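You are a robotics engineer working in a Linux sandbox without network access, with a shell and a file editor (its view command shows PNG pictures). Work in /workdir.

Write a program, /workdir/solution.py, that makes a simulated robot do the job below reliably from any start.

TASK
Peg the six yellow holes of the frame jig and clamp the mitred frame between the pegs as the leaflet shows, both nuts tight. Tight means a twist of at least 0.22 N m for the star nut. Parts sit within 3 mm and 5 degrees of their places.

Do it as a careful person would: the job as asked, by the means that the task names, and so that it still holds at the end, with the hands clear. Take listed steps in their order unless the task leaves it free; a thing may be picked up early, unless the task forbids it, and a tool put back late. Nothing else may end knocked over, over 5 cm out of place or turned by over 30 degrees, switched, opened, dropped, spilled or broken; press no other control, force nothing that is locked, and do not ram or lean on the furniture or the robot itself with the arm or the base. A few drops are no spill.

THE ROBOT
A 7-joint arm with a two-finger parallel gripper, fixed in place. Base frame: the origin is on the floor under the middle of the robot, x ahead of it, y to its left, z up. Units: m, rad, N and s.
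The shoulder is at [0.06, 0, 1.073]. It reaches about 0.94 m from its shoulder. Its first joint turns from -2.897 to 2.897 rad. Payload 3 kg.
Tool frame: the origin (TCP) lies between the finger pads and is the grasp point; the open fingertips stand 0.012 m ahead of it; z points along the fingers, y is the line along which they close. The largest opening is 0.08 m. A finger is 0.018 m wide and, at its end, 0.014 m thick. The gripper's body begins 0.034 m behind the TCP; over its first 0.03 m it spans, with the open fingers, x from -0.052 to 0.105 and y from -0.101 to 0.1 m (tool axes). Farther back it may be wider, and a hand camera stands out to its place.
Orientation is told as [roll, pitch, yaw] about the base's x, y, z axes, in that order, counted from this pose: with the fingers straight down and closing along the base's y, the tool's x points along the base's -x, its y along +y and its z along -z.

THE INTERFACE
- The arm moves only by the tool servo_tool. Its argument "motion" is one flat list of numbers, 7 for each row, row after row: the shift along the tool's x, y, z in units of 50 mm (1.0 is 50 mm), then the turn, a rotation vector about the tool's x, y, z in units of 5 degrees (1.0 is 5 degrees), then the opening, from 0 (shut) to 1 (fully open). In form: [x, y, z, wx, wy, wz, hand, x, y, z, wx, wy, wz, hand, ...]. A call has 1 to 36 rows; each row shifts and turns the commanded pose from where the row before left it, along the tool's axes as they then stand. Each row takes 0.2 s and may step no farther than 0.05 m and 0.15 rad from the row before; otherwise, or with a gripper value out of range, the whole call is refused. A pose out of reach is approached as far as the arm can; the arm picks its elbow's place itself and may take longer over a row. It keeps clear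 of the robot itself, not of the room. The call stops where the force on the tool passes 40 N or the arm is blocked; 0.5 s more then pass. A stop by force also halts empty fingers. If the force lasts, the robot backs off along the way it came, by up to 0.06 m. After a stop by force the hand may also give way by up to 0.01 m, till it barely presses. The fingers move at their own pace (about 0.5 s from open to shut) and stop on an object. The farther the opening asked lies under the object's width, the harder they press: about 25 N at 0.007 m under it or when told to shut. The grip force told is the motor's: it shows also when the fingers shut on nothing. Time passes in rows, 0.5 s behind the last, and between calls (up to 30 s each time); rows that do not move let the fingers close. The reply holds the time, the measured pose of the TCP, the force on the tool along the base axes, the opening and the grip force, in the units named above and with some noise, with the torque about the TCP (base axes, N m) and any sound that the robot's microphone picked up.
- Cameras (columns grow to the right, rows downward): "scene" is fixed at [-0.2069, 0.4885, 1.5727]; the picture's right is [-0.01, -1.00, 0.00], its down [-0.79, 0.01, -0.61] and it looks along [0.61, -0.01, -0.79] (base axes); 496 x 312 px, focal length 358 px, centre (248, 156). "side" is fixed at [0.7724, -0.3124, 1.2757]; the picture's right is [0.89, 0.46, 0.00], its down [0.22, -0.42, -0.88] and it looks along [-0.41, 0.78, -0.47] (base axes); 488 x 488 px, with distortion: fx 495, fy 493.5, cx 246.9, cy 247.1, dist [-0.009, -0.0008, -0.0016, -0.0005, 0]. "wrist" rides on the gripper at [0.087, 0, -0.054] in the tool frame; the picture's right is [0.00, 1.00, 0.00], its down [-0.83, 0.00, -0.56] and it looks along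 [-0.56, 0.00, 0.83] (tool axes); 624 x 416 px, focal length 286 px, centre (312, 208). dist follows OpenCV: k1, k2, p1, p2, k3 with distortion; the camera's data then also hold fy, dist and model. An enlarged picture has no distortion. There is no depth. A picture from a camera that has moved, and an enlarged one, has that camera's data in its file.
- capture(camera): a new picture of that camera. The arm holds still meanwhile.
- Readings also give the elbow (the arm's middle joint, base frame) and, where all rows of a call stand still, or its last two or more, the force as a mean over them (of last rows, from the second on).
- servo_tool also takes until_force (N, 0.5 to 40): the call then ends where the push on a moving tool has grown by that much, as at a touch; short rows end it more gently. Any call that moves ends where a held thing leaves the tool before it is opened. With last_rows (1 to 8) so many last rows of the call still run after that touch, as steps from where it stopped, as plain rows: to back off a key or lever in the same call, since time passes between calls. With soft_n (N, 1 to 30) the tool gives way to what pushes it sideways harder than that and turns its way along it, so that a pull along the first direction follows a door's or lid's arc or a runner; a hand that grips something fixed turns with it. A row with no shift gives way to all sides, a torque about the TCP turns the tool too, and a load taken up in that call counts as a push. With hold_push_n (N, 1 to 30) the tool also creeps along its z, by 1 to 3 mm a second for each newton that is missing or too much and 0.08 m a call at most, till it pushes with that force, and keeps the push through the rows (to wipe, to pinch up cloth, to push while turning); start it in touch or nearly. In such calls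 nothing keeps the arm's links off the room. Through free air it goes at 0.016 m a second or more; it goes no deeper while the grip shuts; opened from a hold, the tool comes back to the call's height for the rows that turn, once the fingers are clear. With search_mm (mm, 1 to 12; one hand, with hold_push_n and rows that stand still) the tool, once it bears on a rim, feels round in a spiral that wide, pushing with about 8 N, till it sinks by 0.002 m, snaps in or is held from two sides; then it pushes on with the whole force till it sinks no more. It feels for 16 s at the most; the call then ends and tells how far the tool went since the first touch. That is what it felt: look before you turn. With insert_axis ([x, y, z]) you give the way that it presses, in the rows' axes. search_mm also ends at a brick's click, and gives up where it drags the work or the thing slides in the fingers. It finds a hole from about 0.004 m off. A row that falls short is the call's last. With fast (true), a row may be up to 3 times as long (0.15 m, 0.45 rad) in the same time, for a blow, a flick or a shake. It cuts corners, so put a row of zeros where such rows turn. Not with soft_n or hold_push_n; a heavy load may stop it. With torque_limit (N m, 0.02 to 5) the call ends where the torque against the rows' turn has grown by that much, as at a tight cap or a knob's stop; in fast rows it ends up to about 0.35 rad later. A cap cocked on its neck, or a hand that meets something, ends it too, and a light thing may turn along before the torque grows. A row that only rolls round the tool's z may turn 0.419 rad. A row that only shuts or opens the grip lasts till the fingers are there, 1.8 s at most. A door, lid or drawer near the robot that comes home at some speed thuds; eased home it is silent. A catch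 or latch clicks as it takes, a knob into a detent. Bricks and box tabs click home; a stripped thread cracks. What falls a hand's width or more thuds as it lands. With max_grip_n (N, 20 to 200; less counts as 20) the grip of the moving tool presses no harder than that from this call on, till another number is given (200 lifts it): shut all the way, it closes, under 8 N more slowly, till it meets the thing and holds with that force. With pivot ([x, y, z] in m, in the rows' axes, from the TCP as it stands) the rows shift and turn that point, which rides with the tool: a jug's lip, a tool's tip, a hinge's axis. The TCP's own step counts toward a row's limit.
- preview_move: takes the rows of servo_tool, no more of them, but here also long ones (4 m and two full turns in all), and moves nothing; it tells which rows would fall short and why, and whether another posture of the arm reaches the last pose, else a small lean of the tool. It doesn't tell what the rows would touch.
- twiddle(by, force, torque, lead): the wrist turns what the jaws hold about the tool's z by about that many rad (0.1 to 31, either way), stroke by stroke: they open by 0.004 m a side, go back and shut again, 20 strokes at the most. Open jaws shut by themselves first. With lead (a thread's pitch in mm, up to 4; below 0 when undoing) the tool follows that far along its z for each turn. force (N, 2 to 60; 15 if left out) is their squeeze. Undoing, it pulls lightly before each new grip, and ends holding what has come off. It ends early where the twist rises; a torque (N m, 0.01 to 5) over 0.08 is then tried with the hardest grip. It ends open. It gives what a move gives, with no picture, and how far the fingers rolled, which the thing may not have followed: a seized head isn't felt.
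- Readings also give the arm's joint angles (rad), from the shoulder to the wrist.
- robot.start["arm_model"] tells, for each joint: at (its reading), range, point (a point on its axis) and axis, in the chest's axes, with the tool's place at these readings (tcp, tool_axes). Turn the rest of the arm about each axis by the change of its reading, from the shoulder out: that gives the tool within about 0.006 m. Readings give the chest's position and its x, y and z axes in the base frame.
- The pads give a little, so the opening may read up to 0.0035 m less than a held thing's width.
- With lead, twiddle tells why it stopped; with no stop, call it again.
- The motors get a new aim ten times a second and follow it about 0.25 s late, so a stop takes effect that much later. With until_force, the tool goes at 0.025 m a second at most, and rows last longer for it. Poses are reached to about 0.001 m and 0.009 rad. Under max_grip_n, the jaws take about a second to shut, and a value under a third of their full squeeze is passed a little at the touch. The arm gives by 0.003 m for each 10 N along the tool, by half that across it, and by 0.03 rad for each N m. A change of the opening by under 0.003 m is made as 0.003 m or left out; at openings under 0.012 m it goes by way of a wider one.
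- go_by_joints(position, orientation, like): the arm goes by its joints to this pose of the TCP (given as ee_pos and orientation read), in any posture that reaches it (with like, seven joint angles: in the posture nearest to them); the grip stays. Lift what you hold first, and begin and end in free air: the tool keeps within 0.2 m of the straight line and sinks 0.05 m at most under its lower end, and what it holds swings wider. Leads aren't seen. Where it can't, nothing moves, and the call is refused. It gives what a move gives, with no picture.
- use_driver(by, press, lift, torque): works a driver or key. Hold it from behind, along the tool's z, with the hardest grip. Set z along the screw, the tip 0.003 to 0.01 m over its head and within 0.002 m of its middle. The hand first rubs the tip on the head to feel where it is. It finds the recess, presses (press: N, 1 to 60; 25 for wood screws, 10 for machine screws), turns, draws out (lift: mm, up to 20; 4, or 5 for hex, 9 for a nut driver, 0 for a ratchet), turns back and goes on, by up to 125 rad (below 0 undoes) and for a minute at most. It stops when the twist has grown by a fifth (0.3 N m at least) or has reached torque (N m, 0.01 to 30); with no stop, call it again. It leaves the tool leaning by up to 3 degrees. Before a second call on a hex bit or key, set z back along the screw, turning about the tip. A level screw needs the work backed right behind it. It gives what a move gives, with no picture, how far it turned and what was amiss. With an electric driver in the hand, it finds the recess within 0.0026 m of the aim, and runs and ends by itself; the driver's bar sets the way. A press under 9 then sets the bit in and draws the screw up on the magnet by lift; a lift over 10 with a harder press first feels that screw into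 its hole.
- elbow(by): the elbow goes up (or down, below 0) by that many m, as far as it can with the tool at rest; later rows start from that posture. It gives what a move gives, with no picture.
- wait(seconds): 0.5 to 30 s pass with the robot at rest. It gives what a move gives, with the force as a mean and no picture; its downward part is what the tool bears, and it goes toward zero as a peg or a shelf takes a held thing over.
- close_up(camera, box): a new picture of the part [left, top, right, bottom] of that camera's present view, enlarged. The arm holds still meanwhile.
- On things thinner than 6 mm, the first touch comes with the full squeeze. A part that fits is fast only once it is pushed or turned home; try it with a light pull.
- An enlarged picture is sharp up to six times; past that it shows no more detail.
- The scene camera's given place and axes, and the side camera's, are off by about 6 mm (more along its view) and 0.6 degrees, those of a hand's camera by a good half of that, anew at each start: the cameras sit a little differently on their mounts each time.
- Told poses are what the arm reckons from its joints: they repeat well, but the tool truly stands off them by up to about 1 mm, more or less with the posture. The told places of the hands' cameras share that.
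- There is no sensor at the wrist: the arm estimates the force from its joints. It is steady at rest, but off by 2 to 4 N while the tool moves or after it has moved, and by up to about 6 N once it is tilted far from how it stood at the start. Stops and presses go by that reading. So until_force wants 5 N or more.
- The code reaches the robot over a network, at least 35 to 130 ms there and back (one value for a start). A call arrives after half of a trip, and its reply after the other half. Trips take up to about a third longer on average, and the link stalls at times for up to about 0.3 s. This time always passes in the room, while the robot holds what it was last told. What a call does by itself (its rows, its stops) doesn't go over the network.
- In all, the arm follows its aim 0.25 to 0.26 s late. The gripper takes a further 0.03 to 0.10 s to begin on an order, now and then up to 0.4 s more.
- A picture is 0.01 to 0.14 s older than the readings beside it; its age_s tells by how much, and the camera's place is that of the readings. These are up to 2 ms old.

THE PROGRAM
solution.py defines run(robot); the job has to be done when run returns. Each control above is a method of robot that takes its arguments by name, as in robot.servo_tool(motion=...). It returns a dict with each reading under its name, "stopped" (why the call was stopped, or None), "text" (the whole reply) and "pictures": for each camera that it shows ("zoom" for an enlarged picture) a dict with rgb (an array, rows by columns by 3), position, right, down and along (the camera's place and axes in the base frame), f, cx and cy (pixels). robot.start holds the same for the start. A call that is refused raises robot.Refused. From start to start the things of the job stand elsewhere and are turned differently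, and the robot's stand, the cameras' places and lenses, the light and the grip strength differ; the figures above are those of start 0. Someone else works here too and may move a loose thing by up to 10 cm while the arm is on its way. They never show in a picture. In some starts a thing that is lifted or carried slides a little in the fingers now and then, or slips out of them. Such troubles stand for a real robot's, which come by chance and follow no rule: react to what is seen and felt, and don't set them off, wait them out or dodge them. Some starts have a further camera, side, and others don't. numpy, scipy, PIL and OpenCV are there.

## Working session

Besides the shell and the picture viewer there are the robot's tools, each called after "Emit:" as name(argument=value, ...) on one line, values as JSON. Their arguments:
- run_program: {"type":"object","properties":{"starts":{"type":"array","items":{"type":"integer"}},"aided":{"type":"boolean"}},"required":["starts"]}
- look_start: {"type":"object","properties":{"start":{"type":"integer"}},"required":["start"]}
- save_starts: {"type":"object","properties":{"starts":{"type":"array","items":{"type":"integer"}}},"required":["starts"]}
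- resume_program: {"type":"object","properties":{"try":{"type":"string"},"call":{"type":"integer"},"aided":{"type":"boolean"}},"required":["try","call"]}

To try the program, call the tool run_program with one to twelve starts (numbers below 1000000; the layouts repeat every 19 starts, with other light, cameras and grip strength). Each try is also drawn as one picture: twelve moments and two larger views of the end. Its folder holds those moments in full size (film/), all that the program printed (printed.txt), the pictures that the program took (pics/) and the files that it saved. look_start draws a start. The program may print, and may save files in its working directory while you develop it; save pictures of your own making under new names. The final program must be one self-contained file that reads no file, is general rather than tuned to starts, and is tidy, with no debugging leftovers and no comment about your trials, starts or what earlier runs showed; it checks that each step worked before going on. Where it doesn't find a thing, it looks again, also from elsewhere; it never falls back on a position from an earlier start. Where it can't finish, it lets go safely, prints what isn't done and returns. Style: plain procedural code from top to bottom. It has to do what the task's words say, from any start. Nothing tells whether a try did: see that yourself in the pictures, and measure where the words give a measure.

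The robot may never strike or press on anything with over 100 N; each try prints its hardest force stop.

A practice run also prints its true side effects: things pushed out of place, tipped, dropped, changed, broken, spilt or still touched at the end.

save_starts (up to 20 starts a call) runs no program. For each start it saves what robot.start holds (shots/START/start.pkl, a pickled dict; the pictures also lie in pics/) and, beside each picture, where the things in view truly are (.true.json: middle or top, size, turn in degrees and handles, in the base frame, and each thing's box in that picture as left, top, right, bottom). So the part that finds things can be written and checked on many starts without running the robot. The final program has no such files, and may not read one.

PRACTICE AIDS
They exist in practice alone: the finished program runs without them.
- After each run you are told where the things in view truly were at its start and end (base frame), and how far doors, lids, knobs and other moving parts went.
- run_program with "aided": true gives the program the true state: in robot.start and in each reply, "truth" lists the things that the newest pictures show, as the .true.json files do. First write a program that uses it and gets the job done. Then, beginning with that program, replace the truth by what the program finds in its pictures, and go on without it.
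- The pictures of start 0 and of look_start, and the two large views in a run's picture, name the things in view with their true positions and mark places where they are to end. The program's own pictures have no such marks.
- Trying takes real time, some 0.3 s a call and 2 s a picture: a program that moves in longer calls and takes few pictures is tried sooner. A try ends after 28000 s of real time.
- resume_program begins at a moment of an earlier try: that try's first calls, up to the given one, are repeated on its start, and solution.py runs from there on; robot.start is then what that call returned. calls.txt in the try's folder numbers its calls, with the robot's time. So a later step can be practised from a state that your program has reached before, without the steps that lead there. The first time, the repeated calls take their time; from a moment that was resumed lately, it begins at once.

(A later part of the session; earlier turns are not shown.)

```bash
cd /workdir && ls . src dev runs && wc -l src/*.py && cat build.sh && cat src/a_head.py src/b_geom.py src/c_move.py
```

```text
.:
all_scene.png
all_wrist.png
build.sh
cal0.npy
dev
lg.sh
pics
runs
shots
solution.py
src
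start0
tr.py
v.png
v2.png

dev:
base.py
e1.py
e2.py
e3.py
e4.py
e5.py
e6.py
ed.py
hook.py
lib.py
m1.py
m2.py
m3.py
t1.py
t10.py
t11.py
t2.py
t3.py
t4.py
t5.py
t6.py
t7.py
t8.py
t9.py
u1.py
u2.py
u3.py
u4.py
u5.py
u6.py
u7.py

runs:
002_start0
003_start9
004_start0
005_start0
006_start0
007_start0
008_start0
009_start0
009_start1
009_start2
009_start3
009_start4
009_start5
009_start6
009_start7
009_start8
009_start9
010_start0
011_start1
011_start2
011_start3
011_start4

src:
a_head.py
b_geom.py
c_move.py
d_cam.py
e_fit.py
f_shape.py
g_find.py
h_plan.py
i_look.py
j_act.py
   71 src/a_head.py
   67 src/b_geom.py
   91 src/c_move.py
  104 src/d_cam.py
  161 src/e_fit.py
  103 src/f_shape.py
  163 src/g_find.py
  235 src/h_plan.py
  181 src/i_look.py
  257 src/j_act.py
 1433 total
#!/bin/bash
# build.sh [options-dict]  -> solution.py with the dev hook; build.sh final -> without
cd /workdir
cat src/[a-y]_*.py > solution.py
if [ "$1" != final ]; then python - "${1:-dict()}" >> solution.py <<'P'
import sys;print(open('dev/hook.py').read().replace('%OPTIONS%',sys.argv[1]))
P
fi
python -m pyflakes solution.py 2>/dev/null | grep -v "imported but unused" | head; python -c "import ast;ast.parse(open('solution.py').read())"; wc -l solution.py
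"""Peg the frame jig, lay the mitred frame between the pegs and clamp it with two bridges.

Lengths are in metres. A pose is [x, y, z, roll, pitch, yaw] of the TCP in the base frame.
"""
import heapq
import itertools
import math

import cv2
import numpy as np
from scipy import ndimage
from scipy.spatial.transform import Rotation

# The jig, in its own frame: origin in the middle of the plate's top, x along its long side.
PLATE_HALF = np.array([0.125, 0.100])
PLATE_HEIGHT = 0.040
YELLOW_HOLES = np.array([[-0.05, 0.075], [0.05, 0.075], [-0.1, 0.025],
                         [0.1, -0.025], [-0.05, -0.075], [0.05, -0.075]])
PLAIN_HOLES = np.array([[x, y] for x in (-0.1, -0.05, 0.0, 0.05, 0.1)
                        for y in (-0.075, -0.025, 0.025, 0.075)
                        if np.abs(YELLOW_HOLES - [x, y]).sum(1).min() > 0.01])
RING_RADIUS = 0.0165
HOLE_RADIUS = 0.0083
STUDS = np.array([[-0.04, 0.0], [0.04, 0.0]])
STUD_HEIGHT = 0.0496
RACK_FLOOR = 0.006
RACK_HEIGHT = 0.024
LEAFLET_SLOPE = 2.0

# The map of the bench, in the jig's frame.
MAP_LOW = np.array([-0.56, -0.32])
MAP_HIGH = np.array([0.56, 0.40])
CELL = 0.002
FINE_CELL = 0.001

# The hand.
FINGERS_DOWN = np.diag([-1.0, 1.0, -1.0])
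CAMERA_PLACE = np.array([0.0867, 0.0, -0.0531])
CAMERA_ALONG = np.array([-0.5623, 0.0, 0.8269])
FULL_OPENING = 0.08
REACH_MARGIN = 0.011
TURN_MARGIN = 0.2
HOVER = 0.05
RELEASE_PLAY = 0.006
DRAG_OPENING = 0.03

# How each kind of part is held: the TCP's depth under its top, and how far off its middle and how
# slanted a grip may be when the part goes to its seat.
GRIP_DEPTH = {"peg": 0.013, "long tube": 0.003, "short tube": 0.001, "bridge": 0.001, "nut": 0.006}
SEATING_SHIFT = {"peg": 0, "long tube": 0.021, "short tube": 0.025, "bridge": 0.021, "nut": 0}
SEATING_PITCH = {"peg": 0.4, "long tube": 0.4, "short tube": 0.25, "bridge": 0.55, "nut": 0}

# Forces, and the nuts' thread.
TOUCH = 8
NUT_TWIST = 0.4
THREAD_PITCH_MM = 1.25
THREAD_RUN = 0.0076

# The survey: places in the jig's frame, with the camera's distance, its turn and its greatest pitch.
SURVEY = [(0, 0, 0.30, 0, 0.35), (0.25, -0.06, 0.36, 0, 0.35), (0.25, 0.15, 0.34, 0, 0.05),
          (0, 0.15, 0.34, 0, 0.05), (-0.28, 0.15, 0.34, 0, 0.05), (-0.28, -0.06, 0.36, 0, 0.35),
          (-0.05, 0, 0.30, -1.3, 0.15), (0.05, 0, 0.30, 1.5, 0.15)]
PATIENCE = 14

arm = {}
world = {}


class Trouble(Exception):
    """A step that did not work."""


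# ---------------------------------------------------------------- geometry

def wrap(angle, period=2 * math.pi):
    return (angle + period / 2) % period - period / 2


def turned(vector):
    return cv2.Rodrigues(np.array(vector, float))[0]


def frame(position, rotation=np.eye(3)):
    matrix = np.eye(4)
    matrix[:3, :3] = rotation
    matrix[:3, 3] = position
    return matrix


def level_frame(x, y, z, yaw):
    return frame([x, y, z], turned([0, 0, yaw]))


def nudge(step):
    return frame(step[:3], turned(step[3:]))


def inverse(matrix):
    return frame(-matrix[:3, :3].T @ matrix[:3, 3], matrix[:3, :3].T)


def apply(matrix, points):
    return np.asarray(points) @ matrix[:3, :3].T + matrix[:3, 3]


def heading(matrix):
    return math.atan2(matrix[1, 0], matrix[0, 0])


def tool_frame(pose):
    return frame(pose[:3], turned([0, 0, pose[5]]) @ turned([0, pose[4], 0]) @ turned([pose[3], 0, 0]) @ FINGERS_DOWN)


def tool_pose(matrix, near_yaw=None):
    """The pose of a tool frame, its yaw unwrapped to the middle of the wrist's range or to near_yaw."""
    axes = matrix[:3, :3] @ FINGERS_DOWN
    pose = np.array([*matrix[:3, 3], math.atan2(axes[2, 1], axes[2, 2]), -math.asin(np.clip(axes[2, 0], -1, 1)), heading(axes)])
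    if near_yaw is None:
        near_yaw = azimuth(pose) - np.mean(arm["roll_range"])
    pose[5] = near_yaw + wrap(pose[5] - near_yaw)
    return pose


def at_height(pose, z):
    return np.array([pose[0], pose[1], z, *pose[3:]])


def raised(pose, by):
    return at_height(pose, pose[2] + by)


def azimuth(point):
    return math.atan2(point[1] - arm["shoulder"][1], point[0] - arm["shoulder"][0])


def unit(vectors):
    return vectors / np.maximum(np.linalg.norm(vectors, axis=-1, keepdims=True), 1e-12)


# ---------------------------------------------------------------- moving the arm

def meet_robot(robot):
    start = robot.start
    model = start["arm_model"]
    points = np.array(model["point"])
    tcp, tool_z = np.array(model["tcp"]), np.array(model["tool_axes"])[2]
    wrist_to_tcp = tcp - points[5]
    arm.clear()
    world.clear()
    arm.update(
        robot=robot, hand=start["opening"], held=None, mount=np.eye(4), roll_range=model["range"][6],
        shoulder=np.array(start["chest position"]) + points[0] @ np.array(start["chest axes"]),
        stretch=np.linalg.norm(points[3] - points[1]) + np.linalg.norm(points[5] - points[3]),
        hand_length=wrist_to_tcp @ tool_z, wrist_offset=np.linalg.norm(np.cross(wrist_to_tcp, tool_z)))
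    note(start)
    arm["aim"] = arm["pose"].copy()


def note(reply):
    pose = np.r_[reply["ee_pos"], reply["orientation"]]
    about = azimuth(pose) - reply["joint angles"][6]
    pose[5] = about + wrap(pose[5] - about)
    arm.update(reply=reply, pose=pose, opening=reply["opening"])
    return reply


def spare_reach(pose):
    """How much farther the arm could stretch at this pose."""
    tool_z = tool_frame(pose)[:3, 2]
    wrist = pose[:3] - arm["hand_length"] * tool_z - arm["shoulder"]
    along = wrist @ tool_z
    return arm["stretch"] - math.hypot(along, math.sqrt(wrist @ wrist - along ** 2) - arm["wrist_offset"])


def spare_roll(pose):
    """How far the last joint would stand from its nearer limit at this pose."""
    joint = azimuth(pose) - pose[5]
    return min(joint - arm["roll_range"][0], arm["roll_range"][1] - joint)


def reachable(pose):
    return spare_reach(pose) > REACH_MARGIN and spare_roll(pose) > TURN_MARGIN


def rows_between(start, goal, step):
    count = max(1, math.ceil(max(np.linalg.norm(goal[:3] - start[:3]) / step,
                                 np.linalg.norm(goal[3:] - start[3:]) / 0.13)))
    frames = [tool_frame(start + (goal - start) * k / count) for k in range(count + 1)]
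    rows = []
    for before, after in zip(frames, frames[1:]):
        change = inverse(before) @ after
        turn = np.degrees(Rotation.from_matrix(change[:3, :3]).as_rotvec())
        rows.append([*(change[:3, 3] / 0.05), *(turn / 5), arm["hand"] / FULL_OPENING])
    return rows


def move(*goals, hand=None, step=0.045, rest=0, pressing=False, **options):
    """Go through the poses in straight lines. Tells whether the last one was reached."""
    if hand is not None:
        arm["hand"] = float(np.clip(hand, 0, FULL_OPENING))
    path = [arm["aim"], *[np.array(goal, float) for goal in goals]]
    rows = [row for a, b in zip(path, path[1:]) for row in rows_between(a, b, step)]
    rows += [[0] * 6 + [arm["hand"] / FULL_OPENING]] * rest
    for first in range(0, len(rows), 36):
        motion = [float(value) for row in rows[first:first + 36] for value in row]
        reply = note(arm["robot"].servo_tool(motion=motion, **options))
        if reply["stopped"] or "out of reach" in reply["text"]:
            arm["aim"] = aim_after_stop(path)
            return False
    error = arm["pose"] - path[-1]
    astray = np.linalg.norm(error[:3]) > 0.004 or np.linalg.norm(error[3:]) > 0.03
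    arm["aim"] = path[-1] + (0 if pressing else 1 if astray else 0.25) * error
    return pressing or not astray


def aim_after_stop(path):
    """After a stop on a straight way the commanded pose lies on that way, beside the tool."""
    way = path[-1] - path[0]
    if len(path) == 2 and np.linalg.norm(way[:3]) > 1e-4:
        aim = path[0] + way * ((arm["pose"] - path[0])[:3] @ way[:3]) / (way[:3] @ way[:3])
        error = arm["pose"] - aim
        if np.linalg.norm(error[:3]) < 0.003 and np.linalg.norm(error[3:]) < 0.02:
            return aim
    return arm["pose"].copy()


def set_fingers(opening):
    move(hand=opening, rest=1, pressing=True)
```

```bash
cd /workdir && cat src/d_cam.py src/e_fit.py src/f_shape.py
```

```text
# ---------------------------------------------------------------- pictures

def view_of(picture, on_hand):
    """A picture without distortion, with its camera as a frame (x right, y down, z along)."""
    rgb, f = np.ascontiguousarray(picture["rgb"]), float(picture["f"])
    centre = np.array([picture["cx"], picture["cy"]], float) - 0.5
    if picture.get("dist") is not None and picture.get("model", "radial") == "radial":
        lens = np.array([[f, 0, centre[0]], [0, picture.get("fy", f), centre[1]], [0, 0, 1]])
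        plain = np.array([[f, 0, centre[0]], [0, f, centre[1]], [0, 0, 1]])
        rgb = cv2.undistort(rgb, lens, np.array(picture["dist"], float), None, plain)
    axes = Rotation.from_matrix(np.array([picture[k] for k in ("right", "down", "along")]).T).as_matrix()
    told = frame(picture["position"], axes)
    return dict(rgb=rgb, f=f, centre=centre, told=told, on_hand=on_hand, opening=arm["opening"],
                camera=told @ arm["mount"] if on_hand else told, tool=tool_frame(arm["pose"]))


def capture(camera="wrist"):
    return view_of(arm["robot"].capture(camera=camera)["pictures"][camera], camera == "wrist")


def project(view, points):
    local = apply(inverse(view["camera"]), points)
    return local[..., :2] / np.maximum(local[..., 2:], 1e-3) * view["f"] + view["centre"]


def on_plane(view, pixels, z):
    """Where the rays through these pixels meet the level plane at height z."""
    pixels = np.asarray(pixels, float)
    rays = np.concatenate([(pixels - view["centre"]) / view["f"], np.ones(pixels.shape[:-1] + (1,))], -1)
    rays = rays @ view["camera"][:3, :3].T
    origin = view["camera"][:3, 3]
    return origin + rays * (z - origin[2]) / np.minimum(rays[..., 2:], -1e-3)


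def sample(image, pixels, outside=0):
    """Bilinear samples of an image at an array of pixels of any shape."""
    flat = np.clip(pixels.reshape(-1, 2), -1e4, 1e4).astype(np.float32)
    padded = np.concatenate([flat, np.zeros((-len(flat) % 512 + 512, 2), np.float32)]).reshape(-1, 512, 2)
    values = cv2.remap(image, padded, None, cv2.INTER_LINEAR, borderValue=(outside,) * 4)
    return values.reshape(-1, *image.shape[2:])[:len(flat)].reshape(pixels.shape[:-1] + image.shape[2:])


def viewpoint(target, distance, yaw, pitches):
    """The first reachable pose, by these pitches, from which the hand camera looks at the target."""
    for pitch in pitches:
        axes = tool_frame([0, 0, 0, 0, pitch, yaw])[:3, :3]
        pose = tool_pose(frame(target - axes @ (CAMERA_ALONG * distance + CAMERA_PLACE), axes))
        if reachable(pose):
            return pose
    return None


def yellowness(view):
    if "yellow" not in view:
        rgb = view["rgb"].astype(np.float32)
        view["yellow"] = (np.minimum(rgb[..., 0], 1.25 * rgb[..., 1]) - rgb[..., 2]) / (rgb.max(2) + 25)
    return view["yellow"]


def ring_centres(view):
    """Pixels in the middle of yellow blobs that have a dark hole."""
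    yellow = cv2.GaussianBlur(yellowness(view), (0, 0), 0.6)
    red = view["rgb"][..., 0].astype(np.float32)
    yellow = yellow * (view["rgb"][..., 1] > 0.62 * red)
    found = []
    for level in (0.55, 0.47, 0.4, 0.33, 0.26):
        outlines, tree = cv2.findContours((yellow > level).astype(np.uint8), cv2.RETR_CCOMP, cv2.CHAIN_APPROX_NONE)
        for outline, links in zip(outlines, tree[0] if outlines else []):
            if links[3] >= 0 or links[2] < 0 or not 12 <= len(outline) <= 400:
                continue
            centre, size, _ = cv2.fitEllipse(outline)
            oval = abs(cv2.contourArea(outline) / (math.pi / 4 * size[0] * size[1] + 1e-6) - 1) < 0.12
            middle = np.array([centre])
            if oval and sample(red, middle)[0] < 0.65 * sample(red, outline[:, 0]).mean() \
                    and all(np.hypot(*(middle[0] - other)) > 3 for other in found):
                found.append(middle[0])
    return np.array(found).reshape(-1, 2)


def jig_from_rings(view):
    """The jig's frame from the pattern of its yellow rings, with the number of rings that agree."""
    eye = view["camera"][:3, 3]
    depth = eye[2] - (arm["shoulder"][2] - 0.3)
    spots = (on_plane(view, ring_centres(view), eye[2] - depth) - eye)[:, :2] @ [1, 1j]
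    pattern = YELLOW_HOLES @ [1, 1j]
    best, best_score = (None, 0), 0
    for (a, b), (i, j) in itertools.product(itertools.combinations(spots[:40], 2),
                                            itertools.permutations(range(6), 2)):
        factor = (b - a) / (pattern[j] - pattern[i])
        if not 0.6 < abs(factor) < 1.6:
            continue
        misses = np.abs((a + (pattern - pattern[i]) * factor)[:, None] - spots)
        agree = misses.min(1) < 0.009
        score = agree.sum() - misses.min(1)[agree].sum() * 10
        if agree.sum() >= 4 and score > best_score:
            factor, middle = np.linalg.lstsq(np.c_[pattern[agree], np.ones(agree.sum())],
                                             spots[misses.argmin(1)[agree]], rcond=None)[0]
            origin = eye + np.array([middle.real, middle.imag, -depth]) / abs(factor)
            facing = azimuth(origin) - math.pi / 2
            best = level_frame(*origin, facing + wrap(np.angle(factor) - facing, math.pi)), agree.sum()
            best_score = score
    return best


# ---------------------------------------------------------------- fitting shapes to pictures
# An edge sample is a row of eight: its point, its direction, its side and how much it counts.
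# The side is 1 if the picture is brighter on the edge's left, -1 if darker, 0 if that is not known.

def line_edges(a, b, side=0, spacing=0.002):
    a, b = np.asarray(a, float), np.asarray(b, float)
    count = max(1, round(np.linalg.norm(b - a) / spacing))
    return np.c_[a + (b - a) * (np.arange(count)[:, None] + 0.5) / count, np.tile([*unit(b - a), side, 1], (count, 1))]


def circle(radius, z=0.0, count=16, centre=(0, 0)):
    angles = np.arange(count) * 2 * math.pi / count
    return np.c_[centre[0] + radius * np.cos(angles), centre[1] + radius * np.sin(angles), np.full(count, z)]


def circle_edges(radius, z, side, count=36, centre=(0, 0)):
    outward = circle(1, 0, count)
    return np.c_[circle(radius, z, count, centre), -outward[:, 1], outward[:, 0], outward[:, 2], np.tile([side, 1], (count, 1))]


def box_corners(x, y, z):
    return np.array(list(itertools.product(x, y, z)), float)


def box_surface(x, y, z, spacing=0.005):
    """Points on a box's sides and on its face of highest z."""
    axes = [np.linspace(*ends, math.ceil((ends[1] - ends[0]) / spacing) + 1) for ends in (x, y, z)]
    points = np.array(list(itertools.product(*axes)))
    return points[np.isin(points[:, 0], x) | np.isin(points[:, 1], y) | (points[:, 2] == z[1])]


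def finger_solids(tool, opening):
    half = opening / 2
    tip = box_corners((-0.0095, 0.0095), (half, half + 0.016), (0.01,))
    root = box_corners((-0.011, 0.011), (half, half + 0.028), (-0.022, -0.04))
    return [apply(tool, np.r_[tip, root] * [1, side, 1]) for side in (1, -1)]


def covered(view, solids, margin=3):
    """The mask of the picture that the fingers and these convex solids cover."""
    mask = np.zeros(view["rgb"].shape[:2], np.uint8)
    if view["on_hand"]:
        solids = [*solids, *finger_solids(view["tool"], view["opening"] - 0.002)]
    for solid in solids:
        ahead = apply(inverse(view["camera"]), solid)[:, 2] > 0.004
        if ahead.sum() >= 3:
            pixels = np.clip(project(view, solid[ahead]), -3000, 3000)
            cv2.fillConvexPoly(mask, cv2.convexHull(pixels.round().astype(np.int32)), 1)
    mask[[0, -1]] = mask[:, [0, -1]] = 1
    return cv2.dilate(mask, cv2.getStructuringElement(cv2.MORPH_ELLIPSE, (2 * margin + 1,) * 2))


def edge_image(view):
    """Brightness and two colour channels, in linear light, where blur does not shift an edge."""
    if "edges" not in view:
        red, green, blue = (view["rgb"].astype(np.float32).transpose(2, 0, 1) / 255) ** 2.2
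        view["edges"] = np.dstack([(red + green + blue) / 3, red - blue, 2 * green - red - blue])
    return view["edges"]


def trace(view, matrix, edges, hidden, reach):
    """Look across each visible edge sample for the edge in the picture."""
    pixels = project(view, apply(matrix, edges[:, :3]))
    keep = sample(hidden, pixels, 1) == 0
    edges, pixels = edges[keep], pixels[keep]
    along = unit(project(view, apply(matrix, edges[:, :3] + 1e-4 * edges[:, 3:6])) - pixels)
    left = np.c_[along[:, 1], -along[:, 0]]
    offsets = np.arange(-reach - 2, reach + 2.1, 0.5)
    grid = pixels[:, None] + offsets[:, None] * left[:, None]
    profile = sum(sample(edge_image(view), grid + k * along[:, None]) for k in (-1, 0, 1)) / 3
    slope = ndimage.gaussian_filter1d(profile, 1.3, axis=1, order=1) / (profile[..., :1].mean(1, keepdims=True) + 0.02)
    strength = np.linalg.norm(slope, axis=2)
    signed = (slope[..., 0] + 0.5 * slope[..., 1]) * edges[:, 6:7]
    strength = np.where(edges[:, 6:7] == 0, strength, np.maximum(signed, 0))
    strength[sample(hidden, grid, 1) > 0] = 0
    before, middle, after = strength[:, 3:-5], strength[:, 4:-4], strength[:, 5:-3]
    peaks = np.where((middle > before) & (middle >= after), middle, 0)
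    best = (np.sqrt(peaks) * np.exp(-0.7 * (offsets[4:-4] / reach) ** 2)).argmax(1)
    pick = np.arange(len(best)), best
    bend = np.minimum(before[pick] - 2 * middle[pick] + after[pick], -1e-6)
    shift = offsets[4:-4][best] + 0.5 * np.clip(0.5 * (before[pick] - after[pick]) / bend, -0.5, 0.5)
    return dict(view=view, points=edges[:, :3], target=pixels + shift[:, None] * left, left=left, count=edges[:, 7].sum(),
                weight=np.clip((peaks[pick] - 0.012) / 0.04, 0, 1) * edges[:, 7])


def misses(traced, matrix, camera=None):
    view = traced["view"] if camera is None else dict(traced["view"], camera=camera)
    return ((project(view, apply(matrix, traced["points"])) - traced["target"]) * traced["left"]).sum(1)


def solve(residuals, weight, spread, start, scale):
    """Robust Gauss-Newton for parameters that are expected within the given spread of zero."""
    values, spread = start.copy(), np.asarray(spread, float)
    for _ in range(4):
        now = residuals(values)
        slopes = np.array([(residuals(values + 1e-5 * step) - now) / 1e-5 for step in np.eye(len(values))])
        trust = weight / (1 + (now / scale) ** 2) ** 1.5 / scale ** 2
        normal = (slopes * trust) @ slopes.T + np.diag(spread ** -2)
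        values = values - np.linalg.solve(normal, (slopes * trust) @ now + values / spread ** 2)
    return values


def fit_shape(views, matrix, edges, spread, reaches, solids=()):
    """Move a shape till its edges lie on those in the pictures.

    Gives its frame, the share of its visible edge that the pictures bear out, and the number of visible samples.
    """
    hidden = [covered(view, solids) for view in views]
    step = np.zeros(6)
    for reach in reaches:
        now = matrix @ nudge(step)
        traces = [trace(view, now, edges(view, now), mask, reach) for view, mask in zip(views, hidden)]
        weight = np.concatenate([traced["weight"] for traced in traces])
        if len(weight) < 8:
            return matrix, 0.0, len(weight)

        def residuals(values):
            moved = matrix @ nudge(values)
            return np.concatenate([misses(traced, moved) for traced in traces])

        step = solve(residuals, weight, spread, step, max(0.7, reach / 3))
    count = sum(traced["count"] for traced in traces)
    return matrix @ nudge(step), weight[np.abs(residuals(step)) < 1].sum() / count, count


def jig_edges(*_):
    rings = [circle_edges(RING_RADIUS, 0, 1, 48, hole) for hole in YELLOW_HOLES]
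    holes = [circle_edges(HOLE_RADIUS, -0.001, -1, 20, hole) for hole in PLAIN_HOLES]
    return np.concatenate(rings + holes)


def stud_solids(jig):
    return [apply(jig, np.r_[circle(0.0045, 0, 8, stud), circle(0.0045, STUD_HEIGHT, 8, stud)]) for stud in STUDS]


def calibrate(views, jig):
    """The jig's frame and the hand camera's true seat on its mount, from pictures of the empty jig."""
    seen = []
    for view in views:
        guess, rings = jig_from_rings(view)
        if rings >= 4 and np.linalg.norm(guess[:3, 3] - jig[:3, 3]) < 0.04:
            guess = guess @ nudge([0, 0, 0, 0, 0, math.pi * (abs(wrap(heading(guess) - heading(jig))) > 1.5)])
            solids = stud_solids(guess)
            fitted, support, _ = fit_shape([view], guess, jig_edges, [0.01] * 3 + [0.02] * 3, (5, 3, 2), solids)
            if support > 0.5:
                seen.append(trace(view, fitted, jig_edges(), covered(view, solids), 2))
    if len(seen) < 3:
        raise Trouble("the jig does not show clearly in the hand camera")

    def frames(values):
        return jig @ nudge([*values[:3], 0, 0, values[3]]), nudge(values[4:])

    def residuals(values):
        moved, mount = frames(values)
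        return np.concatenate([misses(traced, moved, traced["view"]["told"] @ mount) for traced in seen])

    values, weight = np.zeros(10), np.concatenate([traced["weight"] for traced in seen])
    for scale in (30, 8, 2, 1):
        values = solve(residuals, weight * min(scale, 10) ** 2, [0.1] * 4 + [0.005, 0.005, 0.008] + [0.008] * 3, values, scale)
    return frames(values)


# ---------------------------------------------------------------- the parts' shapes
# A shape is a few convex solids, and marks: edges on its faces, each with the way that its face looks.
# A tube is known by its marks alone, the other parts by their outline too.

def polygon_edges(corners, side=0):
    return np.concatenate([line_edges(a, b, side) for a, b in zip(corners, np.roll(corners, -1, 0))])


def tube_shape(length):
    def corner(end, y, z):
        return [end * (length / 2 - 0.01 - y), y, z]

    ring = (-1, -1), (1, -1), (1, 1), (-1, 1)
    marks = []
    for sign in (-1, 1):
        marks += [([0, 0, sign], polygon_edges([corner(end, 0.0095 * y, 0.0098 * sign) for end, y in ring])),
                  ([0, sign, 0], polygon_edges([corner(end, 0.0098 * sign, 0.0095 * z) for end, z in ring])),
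                  ([0.7 * sign, 0.7, 0], polygon_edges([corner(sign, 0.008 * y, 0.008 * z * sign) for y, z in ring], -1)[::2])]
    points = box_surface((-length / 2, length / 2), (-0.01, 0.01), (-0.01, 0.01))
    points[:, 0] *= 1 - (0.02 + 2 * points[:, 1]) / length
    return dict(solids=[np.array([corner(end, 0.01 * y, 0.01 * z) for end in (-1, 1) for y, z in ring])], marks=marks,
                points=points, width=0.020, height=0.020, length=length, colour="grey", count=2)


def bridge_shape():
    marks = [([0, 0, z], circle_edges(0.0048, 0.008 * z, -1, 24)) for z in (-1, 1)]
    marks += [([0, 0, z], line_edges([0.058 * end, -0.011, 0.008 * z], [0.058 * end, 0.011, 0.008 * z], spacing=0.001))
              for end in (-1, 1) for z in (-1, 1)]
    extent = (-0.058, 0.058), (-0.011, 0.011), (-0.008, 0.008)
    return dict(solids=[box_corners(*extent)], marks=marks, points=box_surface(*extent),
                width=0.022, height=0.016, length=0.116, colour="orange", count=2)


def peg_shape():
    body = np.r_[circle(0.0125, -0.008, 24), circle(0.0125, 0.018, 24), circle(0.01, 0.026, 24)]
    shank = np.r_[circle(0.0079, -0.008, 24), circle(0.0079, -0.024, 24), circle(0.0065, -0.026, 24)]
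    return dict(solids=[body, shank], marks=[([0, 0, 1], circle_edges(0.01, 0.026, 0))], points=np.r_[body, shank],
                width=0.025, height=0.052, length=0.025, colour="grey", count=6)


def nut_shape():
    def lobes(z, inset):
        radius = 0.016 - inset + 0.001 * np.cos(np.arange(36) * math.pi / 3)
        return circle(1, z, 36) * np.c_[radius, radius, np.ones(36)]

    head = np.r_[lobes(-0.003, 0), lobes(0.0095, 0), lobes(0.011, 0.0015)]
    hub = np.r_[circle(0.01, -0.003, 24), circle(0.01, -0.011, 24)]
    return dict(solids=[head, hub], marks=[([0, 0, 1], circle_edges(0.0044, 0.011, -1, 18))], points=np.r_[head, hub],
                width=0.031, height=0.022, length=0.034, colour="grey", count=2)


SHAPES = {"peg": peg_shape(), "long tube": tube_shape(0.174), "short tube": tube_shape(0.124),
          "bridge": bridge_shape(), "nut": nut_shape()}


def solids_of(kind, matrix):
    return [apply(matrix, solid) for solid in SHAPES[kind]["solids"]]


def edges_of(kind):
    """The function that gives the edge samples of this kind of part in a view."""
    def visible(view, matrix):
        shape = SHAPES[kind]
        eye = apply(inverse(matrix), view["camera"][:3, 3])
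        edges = [mark for normal, mark in shape["marks"] if unit(eye - mark[:, :3].mean(0)) @ normal > 0.25]
        if "tube" in kind and edges:
            return np.concatenate(edges)
        pixels = [project(view, solid).astype(np.float32) for solid in solids_of(kind, matrix)]
        rings = [cv2.convexHull(corners, returnPoints=False).ravel() for corners in pixels]
        spacing = 2.5 * np.linalg.norm(eye) / view["f"]
        for index, (solid, ring) in enumerate(zip(shape["solids"], rings)):
            outline = np.concatenate([line_edges(solid[a], solid[b], 0, spacing) for a, b in zip(ring, np.roll(ring, 1))])
            for other in set(range(len(rings))) - {index}:
                inside = [cv2.pointPolygonTest(pixels[other][rings[other]], (float(u), float(v)), True) > -1.5
                          for u, v in project(view, apply(matrix, outline[:, :3]))]
                outline = outline[~np.array(inside, bool)]
            edges.append(outline)
        return np.concatenate(edges)
    return visible


def fit_part(views, kind, matrix, about, spread, reaches, solids=(), lengthwise=1.0):
    """Fit a part that may move from its frame by this spread along and round the axes of the frame about.

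    The edges that run along the part count by the factor lengthwise.
    """
    own = inverse(about) @ matrix

    def edges(view, now):
        samples = edges_of(kind)(view, now @ own)
        samples[np.abs(samples[:, 3]) > 0.999, 7] = lengthwise
        return np.c_[apply(own, samples[:, :3]), samples[:, 3:6] @ own[:3, :3].T, samples[:, 6:]]

    fitted, support, samples = fit_shape(views, about, edges, spread, reaches, solids)
    return fitted @ own, support, samples


def jig_solids(jig):
    plate = box_corners(PLATE_HALF[0] * np.array([-1, 1]), PLATE_HALF[1] * np.array([-1, 1]), (-PLATE_HEIGHT, 0))
    feet = box_corners((-0.149, 0.149), (-0.012, 0.012), (-PLATE_HEIGHT, 0.007 - PLATE_HEIGHT))
    return [apply(jig, plate), apply(jig, feet), *stud_solids(jig)]
```

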